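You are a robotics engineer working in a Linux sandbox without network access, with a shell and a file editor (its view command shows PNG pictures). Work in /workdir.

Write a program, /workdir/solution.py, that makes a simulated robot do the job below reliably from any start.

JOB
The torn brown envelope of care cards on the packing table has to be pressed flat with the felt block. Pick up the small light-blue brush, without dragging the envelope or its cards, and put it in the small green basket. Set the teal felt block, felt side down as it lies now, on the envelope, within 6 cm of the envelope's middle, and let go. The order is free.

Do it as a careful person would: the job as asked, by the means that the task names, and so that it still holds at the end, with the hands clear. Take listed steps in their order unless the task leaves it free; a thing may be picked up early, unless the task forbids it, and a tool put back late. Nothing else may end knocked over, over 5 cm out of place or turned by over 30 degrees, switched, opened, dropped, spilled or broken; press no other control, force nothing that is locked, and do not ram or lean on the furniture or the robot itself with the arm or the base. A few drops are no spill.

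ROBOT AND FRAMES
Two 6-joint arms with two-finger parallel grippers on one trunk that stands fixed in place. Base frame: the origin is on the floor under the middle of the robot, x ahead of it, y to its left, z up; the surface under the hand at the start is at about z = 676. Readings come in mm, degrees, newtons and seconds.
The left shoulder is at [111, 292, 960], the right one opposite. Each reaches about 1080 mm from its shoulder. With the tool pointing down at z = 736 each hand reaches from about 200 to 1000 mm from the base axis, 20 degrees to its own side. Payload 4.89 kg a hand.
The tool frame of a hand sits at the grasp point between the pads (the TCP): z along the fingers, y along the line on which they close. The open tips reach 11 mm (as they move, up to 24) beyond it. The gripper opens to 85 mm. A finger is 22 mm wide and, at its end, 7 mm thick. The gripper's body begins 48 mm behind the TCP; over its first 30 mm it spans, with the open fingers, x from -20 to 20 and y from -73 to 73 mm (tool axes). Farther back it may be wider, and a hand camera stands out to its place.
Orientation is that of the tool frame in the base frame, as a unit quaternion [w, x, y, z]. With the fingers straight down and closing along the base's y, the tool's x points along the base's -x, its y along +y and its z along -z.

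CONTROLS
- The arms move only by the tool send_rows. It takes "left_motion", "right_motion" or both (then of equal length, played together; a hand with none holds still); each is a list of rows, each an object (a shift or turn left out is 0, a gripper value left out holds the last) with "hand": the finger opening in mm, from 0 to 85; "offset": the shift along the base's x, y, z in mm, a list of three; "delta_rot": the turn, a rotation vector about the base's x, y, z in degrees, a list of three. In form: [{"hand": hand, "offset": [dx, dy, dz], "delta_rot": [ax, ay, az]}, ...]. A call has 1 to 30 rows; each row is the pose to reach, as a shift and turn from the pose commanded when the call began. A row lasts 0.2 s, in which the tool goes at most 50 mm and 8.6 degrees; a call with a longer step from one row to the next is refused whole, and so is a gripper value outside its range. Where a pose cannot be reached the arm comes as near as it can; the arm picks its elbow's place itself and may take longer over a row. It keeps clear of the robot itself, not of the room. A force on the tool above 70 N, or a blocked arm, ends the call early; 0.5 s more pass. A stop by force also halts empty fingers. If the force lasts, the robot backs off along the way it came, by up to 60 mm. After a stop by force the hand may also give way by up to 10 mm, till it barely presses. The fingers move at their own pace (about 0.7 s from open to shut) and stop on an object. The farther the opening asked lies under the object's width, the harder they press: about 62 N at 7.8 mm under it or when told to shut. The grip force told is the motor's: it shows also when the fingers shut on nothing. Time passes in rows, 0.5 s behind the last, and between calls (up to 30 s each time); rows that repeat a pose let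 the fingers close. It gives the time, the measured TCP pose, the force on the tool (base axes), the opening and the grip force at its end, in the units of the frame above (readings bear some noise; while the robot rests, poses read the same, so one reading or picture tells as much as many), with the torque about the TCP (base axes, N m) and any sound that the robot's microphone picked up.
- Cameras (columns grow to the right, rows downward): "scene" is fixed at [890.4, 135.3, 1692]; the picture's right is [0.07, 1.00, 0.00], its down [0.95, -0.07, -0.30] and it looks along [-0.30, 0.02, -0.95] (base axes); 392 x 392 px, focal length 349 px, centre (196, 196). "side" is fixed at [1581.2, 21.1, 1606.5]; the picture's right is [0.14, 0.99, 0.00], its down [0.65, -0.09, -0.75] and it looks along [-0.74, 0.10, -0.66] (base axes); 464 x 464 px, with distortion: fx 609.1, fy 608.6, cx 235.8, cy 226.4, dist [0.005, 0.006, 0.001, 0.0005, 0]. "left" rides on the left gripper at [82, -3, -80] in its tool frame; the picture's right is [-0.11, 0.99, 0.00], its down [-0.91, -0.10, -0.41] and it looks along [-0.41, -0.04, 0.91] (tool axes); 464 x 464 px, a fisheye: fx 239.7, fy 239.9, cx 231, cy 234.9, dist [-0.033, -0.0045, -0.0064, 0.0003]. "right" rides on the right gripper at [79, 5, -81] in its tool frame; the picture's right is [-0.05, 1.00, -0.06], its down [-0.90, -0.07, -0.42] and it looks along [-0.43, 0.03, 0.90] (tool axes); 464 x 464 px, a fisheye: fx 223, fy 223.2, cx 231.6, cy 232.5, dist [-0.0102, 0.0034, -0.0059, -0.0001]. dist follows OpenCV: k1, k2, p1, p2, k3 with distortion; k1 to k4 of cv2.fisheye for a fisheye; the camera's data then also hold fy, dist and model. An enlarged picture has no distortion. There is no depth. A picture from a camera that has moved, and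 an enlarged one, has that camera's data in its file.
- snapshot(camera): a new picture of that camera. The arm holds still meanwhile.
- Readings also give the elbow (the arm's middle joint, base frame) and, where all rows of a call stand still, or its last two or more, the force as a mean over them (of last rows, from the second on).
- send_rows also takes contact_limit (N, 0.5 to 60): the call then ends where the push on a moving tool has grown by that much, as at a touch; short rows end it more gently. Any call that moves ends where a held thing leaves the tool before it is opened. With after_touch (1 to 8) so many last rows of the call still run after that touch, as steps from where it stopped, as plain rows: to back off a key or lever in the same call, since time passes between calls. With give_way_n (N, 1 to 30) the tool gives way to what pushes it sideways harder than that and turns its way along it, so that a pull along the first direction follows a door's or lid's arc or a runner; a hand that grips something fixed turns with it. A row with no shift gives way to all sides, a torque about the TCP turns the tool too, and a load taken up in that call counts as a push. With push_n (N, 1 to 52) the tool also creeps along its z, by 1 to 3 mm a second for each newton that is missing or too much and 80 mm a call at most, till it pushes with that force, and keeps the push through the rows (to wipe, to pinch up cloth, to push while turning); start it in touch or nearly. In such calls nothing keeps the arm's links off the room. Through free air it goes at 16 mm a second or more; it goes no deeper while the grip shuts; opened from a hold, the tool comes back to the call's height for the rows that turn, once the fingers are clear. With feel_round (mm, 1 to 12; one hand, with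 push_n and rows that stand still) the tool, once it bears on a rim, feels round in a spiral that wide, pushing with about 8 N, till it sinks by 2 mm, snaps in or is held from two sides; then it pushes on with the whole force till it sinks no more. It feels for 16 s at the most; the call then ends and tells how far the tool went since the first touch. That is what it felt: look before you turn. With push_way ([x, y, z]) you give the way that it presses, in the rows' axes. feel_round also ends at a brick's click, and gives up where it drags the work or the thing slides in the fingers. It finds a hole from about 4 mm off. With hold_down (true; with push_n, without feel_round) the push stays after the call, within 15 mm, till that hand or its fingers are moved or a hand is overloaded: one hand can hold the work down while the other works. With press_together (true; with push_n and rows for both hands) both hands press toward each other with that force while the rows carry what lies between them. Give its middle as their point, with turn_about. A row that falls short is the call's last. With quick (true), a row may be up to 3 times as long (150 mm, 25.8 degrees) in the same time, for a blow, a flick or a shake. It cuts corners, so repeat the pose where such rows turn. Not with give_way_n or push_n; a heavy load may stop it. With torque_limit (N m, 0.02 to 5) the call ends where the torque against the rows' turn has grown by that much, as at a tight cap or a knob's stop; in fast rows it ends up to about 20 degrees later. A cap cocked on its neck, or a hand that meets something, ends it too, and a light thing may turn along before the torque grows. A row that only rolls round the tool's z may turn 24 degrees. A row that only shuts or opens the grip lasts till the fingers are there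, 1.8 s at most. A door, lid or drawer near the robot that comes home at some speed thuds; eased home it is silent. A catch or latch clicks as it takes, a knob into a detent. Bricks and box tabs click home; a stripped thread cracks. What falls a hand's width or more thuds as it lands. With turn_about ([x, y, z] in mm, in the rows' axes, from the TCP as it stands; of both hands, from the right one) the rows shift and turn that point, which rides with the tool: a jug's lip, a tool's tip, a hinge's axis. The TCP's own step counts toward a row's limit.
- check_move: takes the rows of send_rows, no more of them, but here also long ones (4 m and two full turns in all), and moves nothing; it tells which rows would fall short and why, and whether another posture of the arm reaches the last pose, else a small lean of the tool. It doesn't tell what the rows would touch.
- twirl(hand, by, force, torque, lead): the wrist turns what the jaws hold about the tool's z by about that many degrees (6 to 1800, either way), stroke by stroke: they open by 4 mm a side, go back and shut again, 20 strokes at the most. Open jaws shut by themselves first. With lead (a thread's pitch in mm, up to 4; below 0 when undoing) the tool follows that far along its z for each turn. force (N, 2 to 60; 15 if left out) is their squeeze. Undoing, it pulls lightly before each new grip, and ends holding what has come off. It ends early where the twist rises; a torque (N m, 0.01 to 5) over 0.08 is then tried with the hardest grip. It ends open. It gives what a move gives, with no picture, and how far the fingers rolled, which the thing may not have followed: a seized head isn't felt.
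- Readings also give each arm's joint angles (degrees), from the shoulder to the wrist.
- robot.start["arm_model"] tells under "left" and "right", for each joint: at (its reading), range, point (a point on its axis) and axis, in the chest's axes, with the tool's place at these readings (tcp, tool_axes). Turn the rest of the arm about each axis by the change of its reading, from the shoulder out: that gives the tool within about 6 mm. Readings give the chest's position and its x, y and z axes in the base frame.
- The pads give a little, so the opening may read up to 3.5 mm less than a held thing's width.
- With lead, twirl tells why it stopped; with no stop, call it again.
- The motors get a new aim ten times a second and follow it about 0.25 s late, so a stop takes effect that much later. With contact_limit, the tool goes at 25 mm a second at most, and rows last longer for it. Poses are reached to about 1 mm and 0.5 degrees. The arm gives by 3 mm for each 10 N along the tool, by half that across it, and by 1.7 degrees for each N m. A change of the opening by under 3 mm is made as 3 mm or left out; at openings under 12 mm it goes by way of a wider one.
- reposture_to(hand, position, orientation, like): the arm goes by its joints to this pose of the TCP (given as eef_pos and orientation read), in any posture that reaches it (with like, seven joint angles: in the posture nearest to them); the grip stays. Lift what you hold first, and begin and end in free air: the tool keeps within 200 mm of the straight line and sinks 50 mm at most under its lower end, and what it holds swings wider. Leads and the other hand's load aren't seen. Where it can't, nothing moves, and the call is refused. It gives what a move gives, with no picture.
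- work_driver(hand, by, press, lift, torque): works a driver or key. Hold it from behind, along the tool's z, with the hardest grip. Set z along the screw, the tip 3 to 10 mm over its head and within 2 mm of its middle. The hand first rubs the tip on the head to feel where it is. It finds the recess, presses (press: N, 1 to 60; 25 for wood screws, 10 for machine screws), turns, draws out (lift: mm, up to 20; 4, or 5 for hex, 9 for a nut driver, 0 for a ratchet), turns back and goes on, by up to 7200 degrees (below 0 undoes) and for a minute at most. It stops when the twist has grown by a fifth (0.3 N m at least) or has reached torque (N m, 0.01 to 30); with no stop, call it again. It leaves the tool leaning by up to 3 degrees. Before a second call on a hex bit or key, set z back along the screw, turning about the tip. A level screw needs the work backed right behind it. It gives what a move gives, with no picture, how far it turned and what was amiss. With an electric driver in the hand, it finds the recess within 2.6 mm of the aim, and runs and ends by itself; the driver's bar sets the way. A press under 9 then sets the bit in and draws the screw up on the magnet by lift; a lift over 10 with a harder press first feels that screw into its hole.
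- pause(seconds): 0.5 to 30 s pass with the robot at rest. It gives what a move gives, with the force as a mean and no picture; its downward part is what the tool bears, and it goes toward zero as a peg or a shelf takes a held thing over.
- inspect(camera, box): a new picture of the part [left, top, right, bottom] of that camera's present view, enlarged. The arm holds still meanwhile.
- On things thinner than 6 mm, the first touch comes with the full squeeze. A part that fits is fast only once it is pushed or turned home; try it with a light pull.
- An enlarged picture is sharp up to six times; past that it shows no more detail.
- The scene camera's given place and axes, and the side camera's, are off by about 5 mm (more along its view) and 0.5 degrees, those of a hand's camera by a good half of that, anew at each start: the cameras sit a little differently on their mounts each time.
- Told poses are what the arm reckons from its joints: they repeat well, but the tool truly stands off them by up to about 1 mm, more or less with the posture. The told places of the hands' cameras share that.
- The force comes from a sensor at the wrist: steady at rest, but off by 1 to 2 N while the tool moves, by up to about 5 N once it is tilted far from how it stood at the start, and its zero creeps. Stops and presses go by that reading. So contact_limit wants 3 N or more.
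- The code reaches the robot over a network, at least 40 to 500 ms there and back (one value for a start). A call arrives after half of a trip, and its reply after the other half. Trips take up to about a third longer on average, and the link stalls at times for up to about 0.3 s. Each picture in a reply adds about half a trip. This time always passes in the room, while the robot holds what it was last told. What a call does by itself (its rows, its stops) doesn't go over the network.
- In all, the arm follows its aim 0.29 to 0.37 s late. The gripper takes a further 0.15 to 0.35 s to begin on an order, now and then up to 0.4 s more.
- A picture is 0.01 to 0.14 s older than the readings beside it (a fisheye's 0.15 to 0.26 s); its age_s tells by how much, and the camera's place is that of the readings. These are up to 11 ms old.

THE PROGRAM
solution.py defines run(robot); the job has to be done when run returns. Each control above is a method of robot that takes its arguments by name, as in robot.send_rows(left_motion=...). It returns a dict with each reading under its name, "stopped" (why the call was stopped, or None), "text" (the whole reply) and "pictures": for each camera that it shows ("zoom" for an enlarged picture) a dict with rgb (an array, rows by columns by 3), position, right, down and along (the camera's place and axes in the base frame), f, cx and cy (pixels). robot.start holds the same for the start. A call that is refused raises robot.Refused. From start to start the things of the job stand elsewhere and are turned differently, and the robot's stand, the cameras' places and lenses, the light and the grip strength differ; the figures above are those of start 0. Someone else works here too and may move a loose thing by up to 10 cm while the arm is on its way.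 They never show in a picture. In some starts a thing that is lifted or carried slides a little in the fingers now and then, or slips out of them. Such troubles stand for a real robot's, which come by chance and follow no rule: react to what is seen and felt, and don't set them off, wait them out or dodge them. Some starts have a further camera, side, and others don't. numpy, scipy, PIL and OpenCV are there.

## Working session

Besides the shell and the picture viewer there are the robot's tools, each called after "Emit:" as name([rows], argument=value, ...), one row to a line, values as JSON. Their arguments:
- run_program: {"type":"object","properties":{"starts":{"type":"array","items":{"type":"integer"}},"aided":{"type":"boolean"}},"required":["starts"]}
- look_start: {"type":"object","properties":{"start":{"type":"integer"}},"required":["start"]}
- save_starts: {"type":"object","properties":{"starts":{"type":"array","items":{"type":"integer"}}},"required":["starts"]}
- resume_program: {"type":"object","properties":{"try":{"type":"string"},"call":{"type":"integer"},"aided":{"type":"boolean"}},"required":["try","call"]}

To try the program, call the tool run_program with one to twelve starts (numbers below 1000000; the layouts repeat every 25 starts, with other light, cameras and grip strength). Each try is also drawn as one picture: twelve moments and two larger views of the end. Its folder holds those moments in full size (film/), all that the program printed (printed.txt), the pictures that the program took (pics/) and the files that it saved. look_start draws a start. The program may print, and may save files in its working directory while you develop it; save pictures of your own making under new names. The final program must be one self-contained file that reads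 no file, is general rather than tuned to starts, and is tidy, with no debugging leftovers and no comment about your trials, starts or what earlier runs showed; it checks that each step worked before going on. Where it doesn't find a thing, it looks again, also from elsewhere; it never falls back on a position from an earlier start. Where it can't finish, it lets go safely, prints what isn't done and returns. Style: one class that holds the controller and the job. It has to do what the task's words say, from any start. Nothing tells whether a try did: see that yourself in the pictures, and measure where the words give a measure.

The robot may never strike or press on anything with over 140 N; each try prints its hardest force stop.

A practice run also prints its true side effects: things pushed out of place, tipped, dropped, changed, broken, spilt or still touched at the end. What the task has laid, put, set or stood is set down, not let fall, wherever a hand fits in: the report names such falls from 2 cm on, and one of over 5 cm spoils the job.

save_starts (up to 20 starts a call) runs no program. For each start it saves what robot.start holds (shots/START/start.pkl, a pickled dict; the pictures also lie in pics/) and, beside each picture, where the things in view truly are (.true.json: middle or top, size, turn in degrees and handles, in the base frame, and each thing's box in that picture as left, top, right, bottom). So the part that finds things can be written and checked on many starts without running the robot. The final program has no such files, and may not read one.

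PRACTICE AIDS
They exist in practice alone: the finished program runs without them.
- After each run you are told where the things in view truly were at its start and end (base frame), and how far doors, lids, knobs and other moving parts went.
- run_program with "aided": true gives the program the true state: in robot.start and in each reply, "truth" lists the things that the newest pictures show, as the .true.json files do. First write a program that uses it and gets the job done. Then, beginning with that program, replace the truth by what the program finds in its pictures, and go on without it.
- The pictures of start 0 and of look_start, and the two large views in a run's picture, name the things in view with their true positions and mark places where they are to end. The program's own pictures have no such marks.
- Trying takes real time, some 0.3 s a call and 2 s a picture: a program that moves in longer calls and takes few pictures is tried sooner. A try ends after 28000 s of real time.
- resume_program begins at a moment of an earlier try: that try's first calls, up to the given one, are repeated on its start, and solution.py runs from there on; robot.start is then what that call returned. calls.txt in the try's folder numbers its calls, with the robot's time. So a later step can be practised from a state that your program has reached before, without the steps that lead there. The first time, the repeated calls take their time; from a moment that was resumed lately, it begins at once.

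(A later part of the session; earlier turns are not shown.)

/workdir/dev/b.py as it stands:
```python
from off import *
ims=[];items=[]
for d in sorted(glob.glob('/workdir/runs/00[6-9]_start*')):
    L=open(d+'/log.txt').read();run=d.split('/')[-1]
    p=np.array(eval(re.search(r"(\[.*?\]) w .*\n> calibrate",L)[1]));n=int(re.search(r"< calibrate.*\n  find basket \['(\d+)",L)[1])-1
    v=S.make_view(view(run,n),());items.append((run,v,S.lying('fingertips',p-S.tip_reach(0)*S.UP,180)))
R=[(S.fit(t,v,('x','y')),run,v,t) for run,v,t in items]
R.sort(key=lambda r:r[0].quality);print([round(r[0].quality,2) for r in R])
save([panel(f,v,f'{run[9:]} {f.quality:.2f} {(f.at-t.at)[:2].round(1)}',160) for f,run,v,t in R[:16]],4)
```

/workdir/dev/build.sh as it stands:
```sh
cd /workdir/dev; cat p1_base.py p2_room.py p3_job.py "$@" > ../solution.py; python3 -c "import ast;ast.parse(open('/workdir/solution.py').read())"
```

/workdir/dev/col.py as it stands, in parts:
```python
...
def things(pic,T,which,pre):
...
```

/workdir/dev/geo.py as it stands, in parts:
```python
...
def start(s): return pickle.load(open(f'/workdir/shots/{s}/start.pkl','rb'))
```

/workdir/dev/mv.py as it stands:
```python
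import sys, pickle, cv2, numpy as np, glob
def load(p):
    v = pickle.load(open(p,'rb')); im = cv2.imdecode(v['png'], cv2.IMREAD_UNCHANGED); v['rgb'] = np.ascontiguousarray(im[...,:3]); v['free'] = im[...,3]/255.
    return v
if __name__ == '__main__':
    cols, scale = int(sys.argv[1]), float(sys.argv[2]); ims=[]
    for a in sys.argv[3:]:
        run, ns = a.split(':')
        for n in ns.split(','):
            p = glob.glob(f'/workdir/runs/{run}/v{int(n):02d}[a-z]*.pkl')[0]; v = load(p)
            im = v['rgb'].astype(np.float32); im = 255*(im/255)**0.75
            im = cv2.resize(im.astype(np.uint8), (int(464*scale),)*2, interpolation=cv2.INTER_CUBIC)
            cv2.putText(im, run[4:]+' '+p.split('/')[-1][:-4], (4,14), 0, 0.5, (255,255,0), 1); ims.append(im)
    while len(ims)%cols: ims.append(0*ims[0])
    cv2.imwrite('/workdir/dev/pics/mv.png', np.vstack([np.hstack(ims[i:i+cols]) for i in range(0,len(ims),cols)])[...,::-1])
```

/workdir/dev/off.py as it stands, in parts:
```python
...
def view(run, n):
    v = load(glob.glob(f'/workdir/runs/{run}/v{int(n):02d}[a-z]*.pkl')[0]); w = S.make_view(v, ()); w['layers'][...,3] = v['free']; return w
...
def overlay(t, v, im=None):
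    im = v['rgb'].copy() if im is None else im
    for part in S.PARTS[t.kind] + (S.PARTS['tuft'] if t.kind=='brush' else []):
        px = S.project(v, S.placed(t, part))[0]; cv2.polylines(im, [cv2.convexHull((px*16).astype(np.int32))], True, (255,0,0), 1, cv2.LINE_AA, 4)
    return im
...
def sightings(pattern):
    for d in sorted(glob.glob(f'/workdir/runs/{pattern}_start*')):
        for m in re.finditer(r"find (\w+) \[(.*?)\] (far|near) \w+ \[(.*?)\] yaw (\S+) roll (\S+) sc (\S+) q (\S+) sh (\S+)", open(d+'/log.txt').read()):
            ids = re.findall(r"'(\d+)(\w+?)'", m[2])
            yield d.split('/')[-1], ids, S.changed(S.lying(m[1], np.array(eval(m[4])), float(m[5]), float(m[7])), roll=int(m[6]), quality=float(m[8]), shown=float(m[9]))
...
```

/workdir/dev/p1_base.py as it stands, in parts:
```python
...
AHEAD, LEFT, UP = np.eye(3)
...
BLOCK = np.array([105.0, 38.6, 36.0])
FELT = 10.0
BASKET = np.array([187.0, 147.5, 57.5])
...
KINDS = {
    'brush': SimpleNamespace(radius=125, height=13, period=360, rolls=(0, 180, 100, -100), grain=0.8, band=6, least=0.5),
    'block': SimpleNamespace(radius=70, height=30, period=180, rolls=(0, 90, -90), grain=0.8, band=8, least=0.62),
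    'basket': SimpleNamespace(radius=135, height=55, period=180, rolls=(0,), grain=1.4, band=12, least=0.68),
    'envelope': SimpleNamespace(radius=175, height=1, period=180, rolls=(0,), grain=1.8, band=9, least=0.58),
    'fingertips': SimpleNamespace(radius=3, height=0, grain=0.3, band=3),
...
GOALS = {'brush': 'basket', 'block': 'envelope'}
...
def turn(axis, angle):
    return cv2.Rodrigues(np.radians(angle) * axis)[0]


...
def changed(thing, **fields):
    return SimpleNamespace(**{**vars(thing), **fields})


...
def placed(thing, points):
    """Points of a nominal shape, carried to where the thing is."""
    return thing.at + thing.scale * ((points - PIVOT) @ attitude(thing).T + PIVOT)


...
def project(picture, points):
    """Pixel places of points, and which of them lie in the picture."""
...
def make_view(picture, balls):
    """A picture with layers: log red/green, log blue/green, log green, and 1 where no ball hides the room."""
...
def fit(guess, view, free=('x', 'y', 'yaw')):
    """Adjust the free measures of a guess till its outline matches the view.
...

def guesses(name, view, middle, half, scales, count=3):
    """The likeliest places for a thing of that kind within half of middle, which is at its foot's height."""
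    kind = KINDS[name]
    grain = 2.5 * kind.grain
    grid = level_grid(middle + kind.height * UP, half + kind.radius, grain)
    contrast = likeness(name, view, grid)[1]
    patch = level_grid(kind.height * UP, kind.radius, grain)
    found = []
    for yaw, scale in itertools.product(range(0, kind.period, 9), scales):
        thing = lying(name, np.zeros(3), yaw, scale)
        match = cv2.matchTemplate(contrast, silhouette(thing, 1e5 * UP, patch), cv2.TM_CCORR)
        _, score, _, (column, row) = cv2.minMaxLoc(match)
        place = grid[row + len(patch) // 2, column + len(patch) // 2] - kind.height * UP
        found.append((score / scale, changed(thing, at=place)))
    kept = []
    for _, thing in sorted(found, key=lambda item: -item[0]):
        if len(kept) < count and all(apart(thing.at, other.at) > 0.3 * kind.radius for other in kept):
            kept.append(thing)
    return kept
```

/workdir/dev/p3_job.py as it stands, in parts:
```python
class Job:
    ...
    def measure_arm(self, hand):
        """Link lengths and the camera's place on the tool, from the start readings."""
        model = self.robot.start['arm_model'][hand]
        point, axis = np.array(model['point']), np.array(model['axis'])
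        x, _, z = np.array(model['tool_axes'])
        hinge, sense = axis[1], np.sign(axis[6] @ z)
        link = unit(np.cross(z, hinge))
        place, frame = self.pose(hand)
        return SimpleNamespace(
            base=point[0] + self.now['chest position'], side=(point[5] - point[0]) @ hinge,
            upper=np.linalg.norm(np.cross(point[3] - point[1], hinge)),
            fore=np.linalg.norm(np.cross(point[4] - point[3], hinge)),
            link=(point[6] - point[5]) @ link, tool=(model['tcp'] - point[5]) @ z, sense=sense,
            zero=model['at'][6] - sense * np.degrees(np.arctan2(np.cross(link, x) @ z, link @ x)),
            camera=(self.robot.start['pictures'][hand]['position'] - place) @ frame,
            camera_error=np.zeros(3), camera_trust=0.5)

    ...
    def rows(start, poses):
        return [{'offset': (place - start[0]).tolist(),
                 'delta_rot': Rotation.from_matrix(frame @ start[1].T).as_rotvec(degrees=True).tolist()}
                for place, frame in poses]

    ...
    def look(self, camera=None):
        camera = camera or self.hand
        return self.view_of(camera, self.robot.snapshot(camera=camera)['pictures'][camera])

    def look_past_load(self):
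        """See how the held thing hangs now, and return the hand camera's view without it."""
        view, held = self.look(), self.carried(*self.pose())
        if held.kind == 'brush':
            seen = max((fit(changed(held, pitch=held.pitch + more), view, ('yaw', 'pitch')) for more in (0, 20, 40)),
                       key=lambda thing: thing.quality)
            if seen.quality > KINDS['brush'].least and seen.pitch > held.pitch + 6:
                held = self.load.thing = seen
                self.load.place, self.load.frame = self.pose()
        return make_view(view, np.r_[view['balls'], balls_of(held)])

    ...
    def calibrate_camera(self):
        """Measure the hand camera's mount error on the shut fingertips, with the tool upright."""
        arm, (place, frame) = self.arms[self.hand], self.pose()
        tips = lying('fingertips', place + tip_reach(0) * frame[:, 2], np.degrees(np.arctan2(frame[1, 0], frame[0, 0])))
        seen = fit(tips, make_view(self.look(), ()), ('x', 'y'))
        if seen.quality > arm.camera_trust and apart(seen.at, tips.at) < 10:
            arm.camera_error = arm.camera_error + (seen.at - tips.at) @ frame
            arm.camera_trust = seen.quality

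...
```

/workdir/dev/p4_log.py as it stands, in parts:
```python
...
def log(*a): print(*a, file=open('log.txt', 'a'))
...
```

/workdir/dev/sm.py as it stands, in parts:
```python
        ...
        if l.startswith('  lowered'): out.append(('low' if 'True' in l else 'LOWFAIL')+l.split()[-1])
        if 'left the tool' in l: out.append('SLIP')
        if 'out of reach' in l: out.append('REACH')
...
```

View /workdir/dev/pics/mv.png

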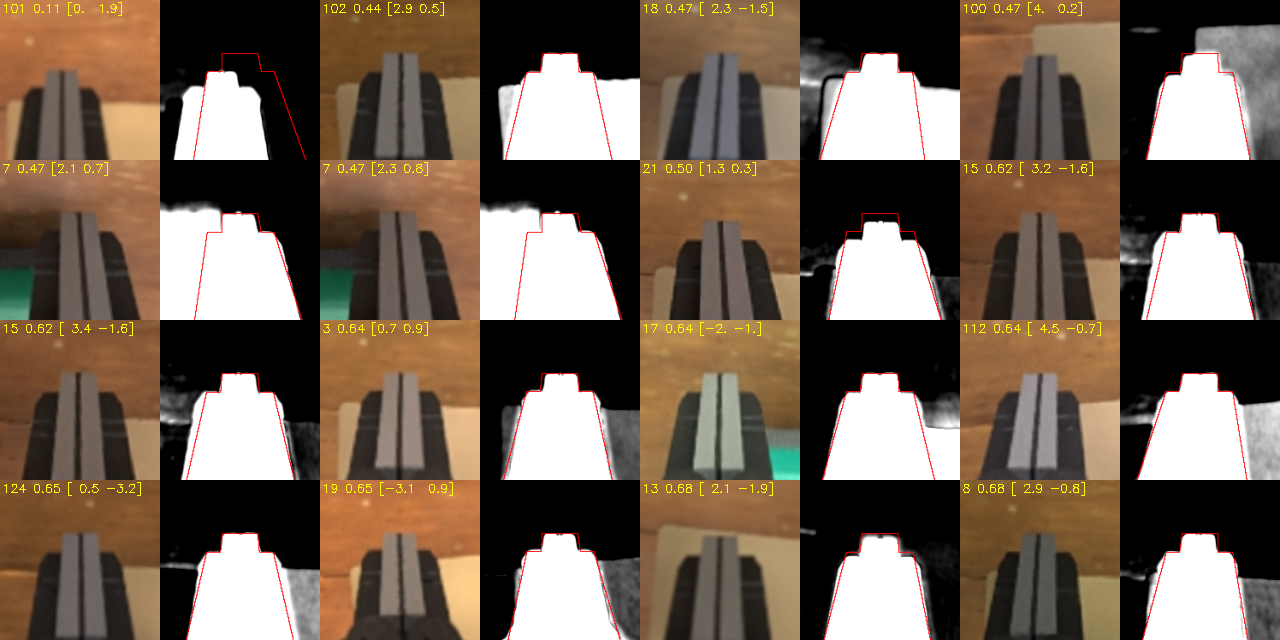

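```bash
cd /workdir/dev; cat > ed.py <<'E'
class F:
    def __init__(s, p): s.p = '/workdir/dev/' + p; s.s = open(s.p).read()
    def sub(s, a, b):
        assert s.s.count(a) == 1, (s.s.count(a), a); s.s = s.s.replace(a, b)
    def between(s, a, b, new):
        i = s.s.index(a); j = s.s.index(b, i); s.s = s.s[:i] + new + s.s[j:]
    def save(s): open(s.p, 'w').write(s.s)
E
python3 - <<'E'
from ed import F
f=F('p1_base.py'); f.sub("FELT = 10.0","FELT = 16.0"); f.save()
f=F('p3_job.py')
f.sub("        seen = fit(tips, make_view(self.look(), ()), ('x', 'y'))\n", """        starts = [changed(tips, at=tips.at + [x, y, 0]) for x in (-3, 3) for y in (-3, 3)]
        seen = best_fit(starts, make_view(self.look(), ()), ('x', 'y'))
""")
f.between("            seen = max((fit(changed(held", "            if seen.quality > KINDS['brush']", "            seen = best_fit([changed(held, pitch=held.pitch + more) for more in (0, 20, 40)], view, ('yaw', 'pitch'))\n")
f.sub("camera_trust=0.5","camera_trust=0.4")
f.save()
f=F('p1_base.py'); f.sub("def guesses(", '''def best_fit(starts, view, free):
    return max((fit(start, view, free) for start in starts), key=lambda thing: thing.quality)


def guesses('''); f.save()
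E
sed -i "s/R=\[(S.fit(t,v,('x','y')),run/R=[(S.best_fit([S.changed(t,at=t.at+[x,y,0]) for x in(-3,3) for y in(-3,3)],v,('x','y')),run/; s/print(\[round(r\[0\].quality,2) for r in R\])/print([(r[1][9:],round(r[0].quality,2),(r[0].at-r[3].at)[:2].round(1).tolist()) for r in R])/" b.py; python3 b.py
cat > p5_sab.py <<'E'


# ======== stress test (not part of the final program)
DROP = {'brush': 2, 'block': 1}
MISPLACE = True
class Sab(Dev):
    def __init__(s, robot):
        super().__init__(robot)
        s.rng = np.random.default_rng(int(robot.start['pictures']['scene']['rgb'].sum()) % 100000)
        s.drops = dict(DROP); s.input = False; s.moved = set()
        if s.rng.random() < 0.6: s.fixed_cameras = ['scene']; robot.start['pictures'].pop('side', None)
    def misplace(s, name):
        if MISPLACE and name not in s.moved:
            s.moved.add(name)
            if s.rng.random() < 0.5:
                a = s.rng.uniform(0, 360) if name != 'brush' else s.rng.uniform(90, 200)
                s.things[name] = changed(s.things[name], at=s.things[name].at + 100 * turn(UP, a)[:, 0], yaw=s.things[name].yaw + s.rng.uniform(-30, 30)); log('SAB misplace', name, round(a))
    def take(s, name):
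        s.misplace(name); return super().take(name)
    def put(s, name):
        if not s.drops[name]: s.misplace(GOALS[name])
        s.input = True; r = super().put(name); s.input = False; return r
    def send(s, rows, **kw):
        if s.input and s.load and len(rows) > 3 and s.drops[s.load.thing.kind]:
            s.drops[s.load.thing.kind] -= 1
            k = int(s.rng.integers(0, int(len(rows) * 0.65))); rows = rows[:k + 5]; rows[k] = {**rows[k], 'hand': float(s.load.width + 8)}
            log('SAB drop at', k); super().send(rows, **kw); super().send([{'hand': float(s.load.squeezed)}]); return False
        return super().send(rows, **kw)
def run(robot): Sab(robot).run()
E
sed -i "s/        if 'left the tool' in l/        if l.startswith('SAB'): out.append('*'+''.join(l.split()[1:3]))\n        if 'left the tool' in l/" sm.py; sh build.sh p4_log.py p5_sab.py
```

```text
[('102', 0.46, [2.9, 0.6]), ('7', 0.47, [2.2, 0.9]), ('7', 0.47, [2.3, 0.6]), ('18', 0.47, [2.2, -1.5]), ('100', 0.56, [3.5, 0.4]), ('21', 0.6, [4.1, 1.0]), ('15', 0.62, [3.3, -1.7]), ('15', 0.62, [3.3, -1.6]), ('3', 0.64, [0.7, 0.9]), ('112', 0.65, [4.5, -0.8]), ('17', 0.65, [-1.9, -1.0]), ('124', 0.66, [0.4, -3.2]), ('8', 0.69, [3.0, -0.9]), ('19', 0.69, [-3.0, 0.9]), ('111', 0.72, [2.1, 0.0]), ('13', 0.72, [2.3, -2.0]), ('104', 0.72, [-0.3, -1.4]), ('20', 0.74, [5.0, -0.8]), ('5', 0.75, [0.6, -1.6]), ('16', 0.76, [0.0, -1.7]), ('16', 0.76, [-0.4, -1.7]), ('0', 0.77, [3.0, -4.4]), ('101', 0.78, [6.1, -4.7]), ('123', 0.79, [3.2, 0.3]), ('6', 0.8, [1.5, -2.5]), ('14', 0.81, [3.6, -0.6]), ('122', 0.81, [-0.1, -1.0]), ('103', 0.85, [1.4, -1.2]), ('109', 0.86, [0.9, 0.5]), ('110', 0.87, [2.5, 2.4])]
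```

Emit:
run_program(starts=[200,203,205,208,212,215,217,223])

```text
start 200: the program ran to its end; ended at 205 s after 90 calls; force stops 0; side effects: none; picture: runs/010_start200/film.png
truly, at the start (base frame, mm): small blue brush middle [940.0, 124.0, 694.0], turned 21.0 degrees; small green basket top [594.0, -55.0, 680.0], turned 92.0 degrees; teal felt block middle [494.0, 358.0, 692.0], turned -68.0 degrees; torn brown envelope middle [890.0, 172.0, 678.0]; small green basket middle [594.0, -55.0, 703.0], turned 92.0 degrees; bare quilted pillow middle [712.0, 546.0, 722.0]
truly, at the end (base frame, mm): small blue brush middle [596.0, -54.0, 698.0], turned 77.0 degrees; small green basket top [594.0, -55.0, 680.0], turned 92.0 degrees; teal felt block middle [895.0, 177.0, 695.0], turned -70.0 degrees; torn brown envelope middle [890.0, 172.0, 677.0]; lint roller middle [428.0, -507.0, 698.0], turned 32.0 degrees; clear tape roll middle [644.0, -490.0, 698.0], turned 60.0 degrees
truly, parts that move: tape roller turns from 0 (shut) to 360 (open) degrees: -0 at the start, -0 to -0 on the way, -0 at the end; tape drum turns from 0 (shut) to 360 (open) degrees: -0 at the start, -0 to -0 on the way, -0 at the end
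Done: the brush in the basket.
Done: the felt block on the envelope.

start 203: the program ran to its end; ended at 225 s after 92 calls; force stops 0; side effects: none; picture: runs/010_start203/film.png
truly, at the start (base frame, mm): small blue brush middle [1049.0, 39.0, 695.0], turned 17.0 degrees; small green basket top [694.0, -112.0, 684.0], turned 87.0 degrees; teal felt block middle [594.0, 102.0, 696.0], turned 93.0 degrees; torn brown envelope middle [1003.0, 90.0, 681.0]; bare quilted pillow middle [854.0, 474.0, 725.0]; small green basket middle [694.0, -112.0, 706.0], turned 87.0 degrees
truly, at the end (base frame, mm): small blue brush middle [694.0, -111.0, 699.0], turned -91.0 degrees; small green basket top [694.0, -112.0, 684.0], turned 87.0 degrees; teal felt block middle [1009.0, 91.0, 699.0], turned 148.0 degrees; torn brown envelope middle [1003.0, 90.0, 681.0]; lint roller middle [473.0, -562.0, 704.0], turned 70.0 degrees
truly, parts that move: tape roller turns from 0 (shut) to 360 (open) degrees: -0 at the start, -0 to -0 on the way, -0 at the end; tape drum turns from 0 (shut) to 360 (open) degrees: -0 at the start, -0 to -0 on the way, -0 at the end
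Done: the brush in the basket.
Done: the felt block on the envelope.

start 205: the program ran to its end; ended at 248 s after 116 calls; force stops 0; side effects: none; picture: runs/010_start205/film.png
truly, at the start (base frame, mm): small blue brush middle [968.0, -70.0, 719.0], turned 19.0 degrees; small green basket top [602.0, -237.0, 705.0], turned 89.0 degrees; teal felt block middle [755.0, 73.0, 719.0], turned -44.0 degrees; torn brown envelope middle [919.0, -18.0, 702.0]; small green basket middle [602.0, -237.0, 729.0], turned 89.0 degrees; bare quilted pillow middle [754.0, 378.0, 748.0]
truly, at the end (base frame, mm): small blue brush middle [604.0, -231.0, 722.0], turned 77.0 degrees; small green basket top [602.0, -237.0, 705.0], turned 89.0 degrees; teal felt block middle [930.0, -14.0, 723.0], turned -46.0 degrees; torn brown envelope middle [921.0, -19.0, 702.0]; small green basket middle [602.0, -237.0, 729.0], turned 89.0 degrees; bare quilted pillow middle [754.0, 378.0, 748.0]
truly, parts that move: tape roller turns from 0 (shut) to 360 (open) degrees: 0 at the start, 0 to 0 on the way, 0 at the end; tape drum turns from 0 (shut) to 360 (open) degrees: 0 at the start, 0 to 0 on the way, 0 at the end
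Done: the brush in the basket.
Done: the felt block on the envelope.

start 208: the program ran to its end; ended at 209 s after 100 calls; force stops 0; side effects: none; picture: runs/010_start208/film.png
truly, at the start (base frame, mm): small blue brush middle [873.0, 6.0, 715.0], turned 16.0 degrees; small green basket top [507.0, -144.0, 702.0], turned 87.0 degrees; teal felt block middle [437.0, 255.0, 714.0], turned 35.0 degrees; torn brown envelope middle [828.0, 59.0, 700.0]; bare quilted pillow middle [681.0, 454.0, 745.0]; small green basket middle [507.0, -144.0, 726.0], turned 87.0 degrees
truly, at the end (base frame, mm): small blue brush middle [522.0, -147.0, 719.0], turned -51.0 degrees; small green basket top [507.0, -144.0, 702.0], turned 87.0 degrees; teal felt block middle [833.0, 53.0, 718.0], turned 12.0 degrees; torn brown envelope middle [828.0, 59.0, 699.0]; bare quilted pillow middle [681.0, 454.0, 745.0]; small green basket middle [507.0, -144.0, 726.0], turned 87.0 degrees; lint roller middle [346.0, -561.0, 723.0], turned 106.0 degrees
truly, parts that move: tape roller turns from 0 (shut) to 360 (open) degrees: -0 at the start, -0 to -0 on the way, -0 at the end; tape drum turns from 0 (shut) to 360 (open) degrees: -0 at the start, -0 to -0 on the way, -0 at the end
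Done: the brush in the basket.
Done: the felt block on the envelope.

start 212: the program ran to its end; ended at 256 s after 135 calls; force stops 0; side effects: none; picture: runs/010_start212/film.png
truly, at the start (base frame, mm): small blue brush middle [926.0, 235.0, 788.0], turned 26.0 degrees; small green basket top [556.0, 0.0, 773.0], turned 97.0 degrees; teal felt block middle [683.0, 369.0, 788.0], turned 81.0 degrees; torn brown envelope middle [866.0, 283.0, 770.0]; bare quilted pillow middle [629.0, 686.0, 821.0]; small green basket middle [556.0, 0.0, 798.0], turned 97.0 degrees
truly, at the end (base frame, mm): small blue brush middle [563.0, -9.0, 793.0], turned -54.0 degrees; small green basket top [556.0, 0.0, 773.0], turned 97.0 degrees; teal felt block middle [874.0, 285.0, 791.0], turned 99.0 degrees; torn brown envelope middle [866.0, 283.0, 769.0]; lint roller middle [457.0, -525.0, 793.0], turned 144.0 degrees
truly, parts that move: tape roller turns from 0 (shut) to 360 (open) degrees: 0 at the start, 0 to 0 on the way, 0 at the end; tape drum turns from 0 (shut) to 360 (open) degrees: 0 at the start, 0 to 0 on the way, 0 at the end
Done: the brush in the basket.
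Done: the felt block on the envelope.

start 215: the program ran to its end; ended at 268 s after 127 calls; force stops 0; side effects: none; picture: runs/010_start215/film.png
truly, at the start (base frame, mm): small blue brush middle [1031.0, -50.0, 776.0], turned 17.0 degrees; small green basket top [631.0, -221.0, 763.0], turned 88.0 degrees; teal felt block middle [536.0, 120.0, 777.0], turned 174.0 degrees; torn brown envelope middle [980.0, 7.0, 759.0]; small green basket middle [631.0, -221.0, 788.0], turned 88.0 degrees; bare quilted pillow middle [810.0, 440.0, 810.0]
truly, at the end (base frame, mm): small blue brush middle [627.0, -213.0, 774.0], turned 84.0 degrees; small green basket top [631.0, -220.0, 763.0], turned 88.0 degrees; teal felt block middle [974.0, -28.0, 782.0], turned 177.0 degrees; torn brown envelope middle [971.0, -28.0, 759.0]; small green basket middle [631.0, -220.0, 788.0], turned 88.0 degrees
truly, parts that move: tape roller turns from 0 (shut) to 360 (open) degrees: 0 at the start, 0 to 0 on the way, -0 at the end; tape drum turns from 0 (shut) to 360 (open) degrees: 0 at the start, 0 to 0 on the way, -0 at the end
Done: the brush in the basket.
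Done: the felt block on the envelope.

start 217: the program ran to its end; ended at 270 s after 117 calls; force stops 0; side effects: none; picture: runs/010_start217/film.png
truly, at the start (base frame, mm): small blue brush middle [944.0, -151.0, 793.0], turned 14.0 degrees; small green basket top [529.0, -302.0, 780.0], turned 84.0 degrees; teal felt block middle [671.0, 1.0, 793.0], turned -93.0 degrees; torn brown envelope middle [895.0, -90.0, 777.0]; small green basket middle [529.0, -302.0, 805.0], turned 84.0 degrees; bare quilted pillow middle [748.0, 357.0, 828.0]
truly, at the end (base frame, mm): small blue brush middle [545.0, -295.0, 798.0], turned 41.0 degrees; small green basket top [529.0, -302.0, 780.0], turned 84.0 degrees; teal felt block middle [901.0, -96.0, 797.0], turned -110.0 degrees; torn brown envelope middle [895.0, -90.0, 776.0]; small green basket middle [529.0, -302.0, 805.0], turned 84.0 degrees; bare quilted pillow middle [748.0, 357.0, 828.0]
truly, parts that move: tape roller turns from 0 (shut) to 360 (open) degrees: 0 at the start, 0 to 0 on the way, 0 at the end; tape drum turns from 0 (shut) to 360 (open) degrees: 0 at the start, 0 to 0 on the way, 0 at the end
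Done: the brush in the basket.
Done: the felt block on the envelope.

start 223: the program ran to its end; ended at 251 s after 95 calls; force stops 0; side effects: none; picture: runs/010_start223/film.png
truly, at the start (base frame, mm): small blue brush middle [934.0, -33.0, 682.0], turned 20.0 degrees; small green basket top [589.0, -206.0, 670.0], turned 91.0 degrees; teal felt block middle [423.0, -86.0, 681.0], turned -12.0 degrees; torn brown envelope middle [886.0, 15.0, 667.0]; small green basket middle [589.0, -206.0, 692.0], turned 91.0 degrees; lint roller middle [404.0, -586.0, 688.0], turned 63.0 degrees; clear tape roll middle [624.0, -670.0, 686.0], turned 112.0 degrees; empty tape core middle [738.0, -706.0, 687.0], turned 91.0 degrees; bare quilted pillow middle [713.0, 388.0, 712.0]; quilted pillow middle [1033.0, -384.0, 714.0]
truly, at the end (base frame, mm): small blue brush middle [585.0, -207.0, 685.0], turned -101.0 degrees; small green basket top [589.0, -206.0, 670.0], turned 91.0 degrees; teal felt block middle [894.0, 19.0, 685.0], turned -12.0 degrees; torn brown envelope middle [886.0, 15.0, 667.0]; small green basket middle [589.0, -206.0, 692.0], turned 91.0 degrees; bare quilted pillow middle [713.0, 388.0, 712.0]; lint roller middle [404.0, -586.0, 688.0], turned 63.0 degrees
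truly, parts that move: tape roller turns from 0 (shut) to 360 (open) degrees: 0 at the start, 0 to 0 on the way, 0 at the end; tape drum turns from 0 (shut) to 360 (open) degrees: 0 at the start, 0 to 0 on the way, 0 at the end
Done: the brush in the basket.
Done: the felt block on the envelope.
```

```bash
cd /workdir; python3 dev/sm.py 010
```

```text
200 NOSIDE cal0.57 [l c13 r40 L0 T-90] *dropat ROLLbrush180 ROLLbrush100 ROLLbrush100 ROLLbrush100 [l c113 r-5 L0 T-180] *dropat [l c14 r12 L0 T-135] low-2.2 [l c4 r10 L0 T-180] *dropat [l c0 r19 L0 T-180] *misplaceenvelope low4.0 qb 0.7 0.7 0.59 0.77 0.76 0.63 0.78 0.78 0.76 0.75
203 NOSIDE cal0.58 [l c62 r40 L35 T135] *dropat ROLLbrush100 ROLLbrush100 ROLLbrush100 [l c17 r40 L5 T-180] *dropat [r c17 r15 L0 T150] *misplacebasket low0.1 *misplaceblock [l c34 r40 L30 T0] *dropat SEARCHblock [l c34 r40 L30 T0] low0.5 qb 0.64 0.65 0.68 0.72 0.67 0.79 0.81 0.76 0.76 0.66 0.68 0.69
205 NOSIDE cal0.65 *misplacebrush [r c32 r40 L10 T150] *dropat ROLLbrush-100 ROLLbrush-100 ROLLbrush100 TAKEFAIL ROLLbrush100 ROLLbrush100 [r c9 r34 L0 T-180] *dropat ROLLbrush-100 ROLLbrush-100 ROLLbrush-100 [r c25 r10 L0 T0] *misplacebasket low13.2 SEARCHbrush ROLLbrush-100 [r c20 r22 L15 T-180] *dropat [l c24 r30 L20 T0] *misplaceenvelope PUT_ASIDE low1.4 SEARCHenvelope [l c23 r40 L20 T0] low4.9 ROLLbrush-100 qb 0.71 0.72 0.73 0.54 0.66 0.71 0.74 0.76 0.65 0.59 0.48
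208  cal0.72 [r c6 r40 L0 T-90] *dropat [r c7 r40 L0 T-90] *dropat [r c5 r40 L0 T90] SLIP LOWFAIL20.7 [r c8 r40 L5 T0] *dropat SLIP TAKEFAIL [r c8 r40 L5 T0] low6.5 qb 0.76 0.75 0.7 0.79 0.75 0.73 0.8 0.84 0.78
212 NOSIDE cal0.64 *misplacebrush [l c9 r40 L0 T-90] *dropat [l c8 r40 L0 T-90] *dropat [l c7 r40 L0 T-90] low0.2 [l c1 r21 L0 T-180] *dropat [l c1 r40 L0 T180] LOWFAIL28.7 LOWFAIL29.3 LOWFAIL28.9 LOWFAIL28.9 LOWFAIL29.1 PUT_ASIDE LOWFAIL33.4 SEARCHenvelope [l c0 r40 L0 T-180] low3.8 LOOK_OVER qb 0.54 0.54 0.64 0.56 0.62 0.69 0.63 0.72 0.74 0.65 0.54
215 NOSIDE cal0.65 [r c52 r28 L30 T-150] *dropat ROLLbrush-100 ROLLbrush-100 ROLLbrush100 TAKEFAIL ROLLbrush100 ROLLbrush100 TAKEFAIL ROLLbrush100 ROLLbrush100 TAKEFAIL ROLLbrush100 ROLLbrush100 [r c40 r40 L15 T0] *dropat ROLLbrush100 ROLLbrush100 ROLLbrush100 TAKEFAIL ROLLbrush100 ROLLbrush100 TAKEFAIL ROLLbrush100 ROLLbrush100 [r c40 r28 L15 T0] *misplacebasket low15.4 ROLLbrush-100 *misplaceblock [r c36 r40 L30 T0] *dropat [r c45 r9 L30 T0] *misplaceenvelope low4.7 ROLLbrush-100 qb 0.63 0.71 0.66 0.61 0.5 0.62 0.5 0.62 0.48 0.62 0.51 0.64 0.64 0.54 0.63 0.47 0.63 0.45 0.61
217 NOSIDE cal0.63 *misplacebrush [r c14 r40 L0 T-90] *dropat [r c8 r40 L0 T-90] *dropat [r c5 r11 L0 T-90] *misplacebasket SLIP LOWFAIL22.1 *misplaceblock [r c11 r40 L5 T-180] *dropat SLIP TAKEFAIL [r c11 r40 L5 T-180] *misplaceenvelope PUT_ASIDE low-0.1 SEARCHenvelope [r c11 r40 L10 T180] low0.8 qb 0.63 0.73 0.72 0.68 0.71 0.7 0.56 0.63 0.66 0.76
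223 NOSIDE cal0.41 *misplacebrush [l c28 r40 L15 T120] *dropat SEARCHbrush LOOK_OVER [l c23 r40 L10 T-135] *dropat ROLLbrush-100 ROLLbrush-100 ROLLbrush-100 [l c28 r30 L15 T-180] low0.0 ROLLbrush100 *misplaceblock ROLLbrush100 [l c12 r40 L5 T-180] *dropat [l c14 r40 L5 T-180] low0.7 ROLLbrush100 qb 0.53 0.61 0.69 0.77 0.56 0.67 0.8 0.67 0.68 0.63 0.7 0.64
```

```bash
cd /workdir; sed -n '/SAB drop/,/> take block/p' runs/010_start215/log.txt | grep -v "grasp\|None$" | head -64 | cut -c1-130; grep "find envelope.*yaw" runs/010_start215/log.txt | tail -5; echo; grep -B22 -m1 "lowered False" runs/010_start212/log.txt | cut -c1-130
```

```text
SAB drop at 5
    45.0 right 10 [850.1, -106.5, 912.9] w 37.4 0.0 heard: thud
    46.4 right 1 [850.0, -106.5, 913.4] w 20.9 0.1
< put False
    48.1 right 3 [850.0, -106.5, 913.4] w 34.9 0.0
    50.1 right 6 [850.9, -106.5, 952.9] w 34.9 0.0
    52.2 right 3 [850.9, -106.4, 952.9] w 85.0 0.1
  find envelope ['09right'] near envelope [995.5, 7.5, 757.9] yaw -1 roll 0 sc 1.06 q 0.74 sh 1.00
  find brush ['09right'] near brush [936.3, -42.6, 759.4] yaw 9 roll -100 sc 0.98 q 0.66 sh 1.00
> take brush
    60.6 right 29 [932.0, -42.8, 887.8] w 85.0 0.1
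  find envelope ['10right'] near envelope [995.6, 5.5, 757.9] yaw -1 roll 0 sc 1.05 q 0.74 sh 0.98
  find brush ['10right'] near brush [937.6, -45.7, 759.4] yaw 14 roll -100 sc 0.98 q 0.61 sh 1.00
    64.0 right 6 [934.1, -46.4, 847.2] w 68.8 0.0
    67.8 right 15 [933.8, -46.7, 788.2] w 68.8 0.0
  find brush ['11right'] near brush [926.9, -63.2, 759.4] yaw 8 roll 100 sc 0.98 q 0.50 sh 1.00
    71.5 right 9 [934.2, -46.9, 888.1] w 68.8 0.0
< take False
> take brush
    74.1 right 8 [923.5, -63.7, 887.8] w 85.0 0.0
  find envelope ['12right'] near envelope [995.8, 5.1, 757.9] yaw -1 roll 0 sc 1.05 q 0.76 sh 0.91
  find brush ['12right'] near brush [937.4, -63.4, 759.4] yaw 9 roll 100 sc 0.98 q 0.62 sh 1.00
    77.5 right 6 [933.5, -63.9, 846.8] w 68.8 0.1
    81.2 right 15 [933.6, -63.9, 788.1] w 68.8 0.4
  find brush ['13right'] near brush [928.6, -67.4, 759.4] yaw 9 roll 100 sc 0.98 q 0.50 sh 1.00
    85.0 right 9 [933.6, -63.8, 888.0] w 68.8 0.0
< take False
> take brush
    87.7 right 8 [925.1, -67.8, 887.5] w 85.0 0.0
  find envelope ['14right'] near envelope [995.7, 4.8, 757.9] yaw -1 roll 0 sc 1.05 q 0.76 sh 0.91
  find brush ['14right'] near brush [939.8, -67.5, 759.4] yaw 11 roll 100 sc 0.98 q 0.62 sh 1.00
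    91.1 right 6 [935.9, -68.6, 847.5] w 68.8 0.2
    94.9 right 15 [936.6, -68.0, 787.6] w 68.8 0.0
  find brush ['15right'] near brush [929.4, -74.1, 759.4] yaw 11 roll 100 sc 0.98 q 0.48 sh 1.00
    98.7 right 9 [936.4, -68.3, 887.1] w 68.8 0.2
< take False
> take brush
    100.6 right 4 [925.6, -74.9, 887.5] w 85.0 0.0
  find envelope ['16right'] near envelope [995.5, 4.5, 757.9] yaw -1 roll 0 sc 1.05 q 0.75 sh 0.91
  find brush ['16right'] near brush [940.5, -73.6, 759.4] yaw 12 roll 100 sc 0.98 q 0.62 sh 1.00
    104.0 right 6 [936.8, -74.3, 847.4] w 68.8 0.0
    107.7 right 15 [936.7, -74.2, 787.9] w 68.8 0.2
  find brush ['17right'] near brush [943.0, -74.7, 759.4] yaw 11 roll 100 sc 0.98 q 0.51 sh 1.00
    111.8 right 3 [936.7, -74.2, 788.2] w 36.0 35.8
    114.3 right 9 [937.2, -74.7, 845.6] w 36.0 36.0
< take True
> put brush
SAB drop at 3
    116.9 right 8 [881.5, -128.3, 883.9] w 44.6 0.1 heard: thud
    118.4 right 1 [881.4, -128.1, 883.6] w 31.0 0.0
< put False
    120.2 right 3 [881.4, -128.1, 883.6] w 44.6 0.1
    122.1 right 6 [881.8, -128.6, 923.4] w 44.6 0.1
    124.0 right 3 [881.7, -128.6, 923.5] w 85.0 0.1
  find brush ['18right'] near brush [945.7, -94.9, 757.9] yaw 13 roll 100 sc 0.98 q 0.64 sh 1.00
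> take brush
    128.7 right 11 [942.4, -95.6, 885.6] w 85.0 0.0
  find envelope ['19right'] near envelope [990.6, -11.5, 757.9] yaw 6 roll 0 sc 1.05 q 0.75 sh 0.92
  find brush ['19right'] near brush [945.5, -93.3, 759.4] yaw 11 roll 100 sc 0.98 q 0.64 sh 1.00
    132.0 right 6 [941.9, -94.1, 847.8] w 68.8 0.0
    135.8 right 15 [941.6, -94.2, 787.7] w 68.8 0.0
  find brush ['20right'] near brush [933.9, -99.4, 759.4] yaw 11 roll 100 sc 0.98 q 0.54 sh 1.00
    139.5 right 9 [941.7, -94.2, 887.8] w 68.8 0.2
< take False
  find envelope ['23right'] near envelope [990.6, -11.4, 757.9] yaw 6 roll 0 sc 1.05 q 0.73 sh 0.90
  find envelope ['31right'] near envelope [987.7, -22.9, 757.9] yaw 13 roll 0 sc 1.06 q 0.72 sh 1.00
  find envelope ['34right'] near envelope [987.1, -23.7, 757.9] yaw 13 roll 0 sc 1.06 q 0.76 sh 0.83
  find envelope ['35right'] near envelope [983.7, -24.3, 757.9] yaw 12 roll 0 sc 1.06 q 0.71 sh 0.57
  find envelope ['37scene'] near envelope [986.5, -36.2, 757.9] yaw 13 roll 0 sc 1.05 q 0.70 sh 1.00

  find envelope ['20left'] near None
  find block ['20left'] near block [770.6, 338.3, 769.4] yaw 84 roll 0 sc 1.12 q 0.83 sh 1.00
> take block
  grasp left cost 1 room 40 lean 0 twist -180 open 73 camz 80 0.0s
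  grasp right cost 87 room 35 lean 50 twist -180 open 73 camz 113 0.0s
    152.3 left 10 [770.9, 338.7, 895.6] w 85.2 0.0
  find envelope ['21left'] near None
  find block ['21left'] near block [771.1, 337.8, 769.4] yaw 83 roll 0 sc 1.13 q 0.87 sh 1.00
  grasp left cost 1 room 40 lean 0 twist 180 open 74 camz 80 0.0s
    154.8 left 6 [771.0, 338.1, 856.7] w 74.1 0.0
    158.5 left 15 [771.4, 337.5, 795.7] w 74.1 0.1
  find block ['22left'] near block [771.3, 336.4, 769.4] yaw 83 roll 0 sc 1.13 q 0.87 sh 0.96
    161.6 left 3 [771.5, 337.6, 796.0] w 44.1 42.7
    164.3 left 7 [771.1, 337.4, 827.7] w 42.9 36.5
< take True
> put block
    166.5 left 7 [870.0, 290.4, 830.2] w 42.9 36.4
  held 23left pitch -0 -> -0 dyaw 0
  find envelope ['23left'] near envelope [883.3, 286.7, 767.9] yaw 9 roll 0 sc 1.06 q 0.60 sh 0.64
    168.3 left 4 [873.4, 288.7, 829.7] w 42.9 36.5
    169.7 left 19 [874.0, 287.7, 825.2] w 42.9 36.2 stopped in row 4 (left hand): touch
    170.9 left 21 [873.5, 288.8, 824.7] w 42.9 36.1 stopped in row 3 (left hand): touch
  lowered False high by 28.7
```

```bash
cd /workdir/dev; cat > a.py <<'E'
from off import *
want={'010_start215':(10,11,12,13),'010_start205':(10,11),'010_start200':(10,11,12),'010_start203':(11,),'010_start212':(22,)}
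ims=[]
for run,ids,t in sightings('010'):
    if run in want and int(ids[0][0]) in want[run] and t.kind==('block' if '212' in run else 'brush'):
        v=view(run,ids[0][0]);v['rgb']=(255*(v['rgb']/255)**.75).astype(np.uint8);im=cv2.addWeighted(overlay(t,v),.45,v['rgb'],.55,0)
        c=S.project(v,S.placed(t,np.array([30.*(t.kind=='brush'),0,15])))[0].astype(int).clip(120,344);h=120 if t.kind=='brush' else 200
        if h==200:c=[232,232]
        im=cv2.resize(im[c[1]-h:c[1]+h,c[0]-h:c[0]+h],(350,350),interpolation=cv2.INTER_CUBIC);cv2.putText(im,f'{run[9:]} {ids[0][0]} r{t.roll} q{t.quality}',(2,14),0,.5,(255,255,0));ims.append(im)
ims.append(cv2.resize(view('010_start212',23)['rgb'],(350,350)))
save(ims,4)
E
python3 a.py
```

```text
(no output)
```

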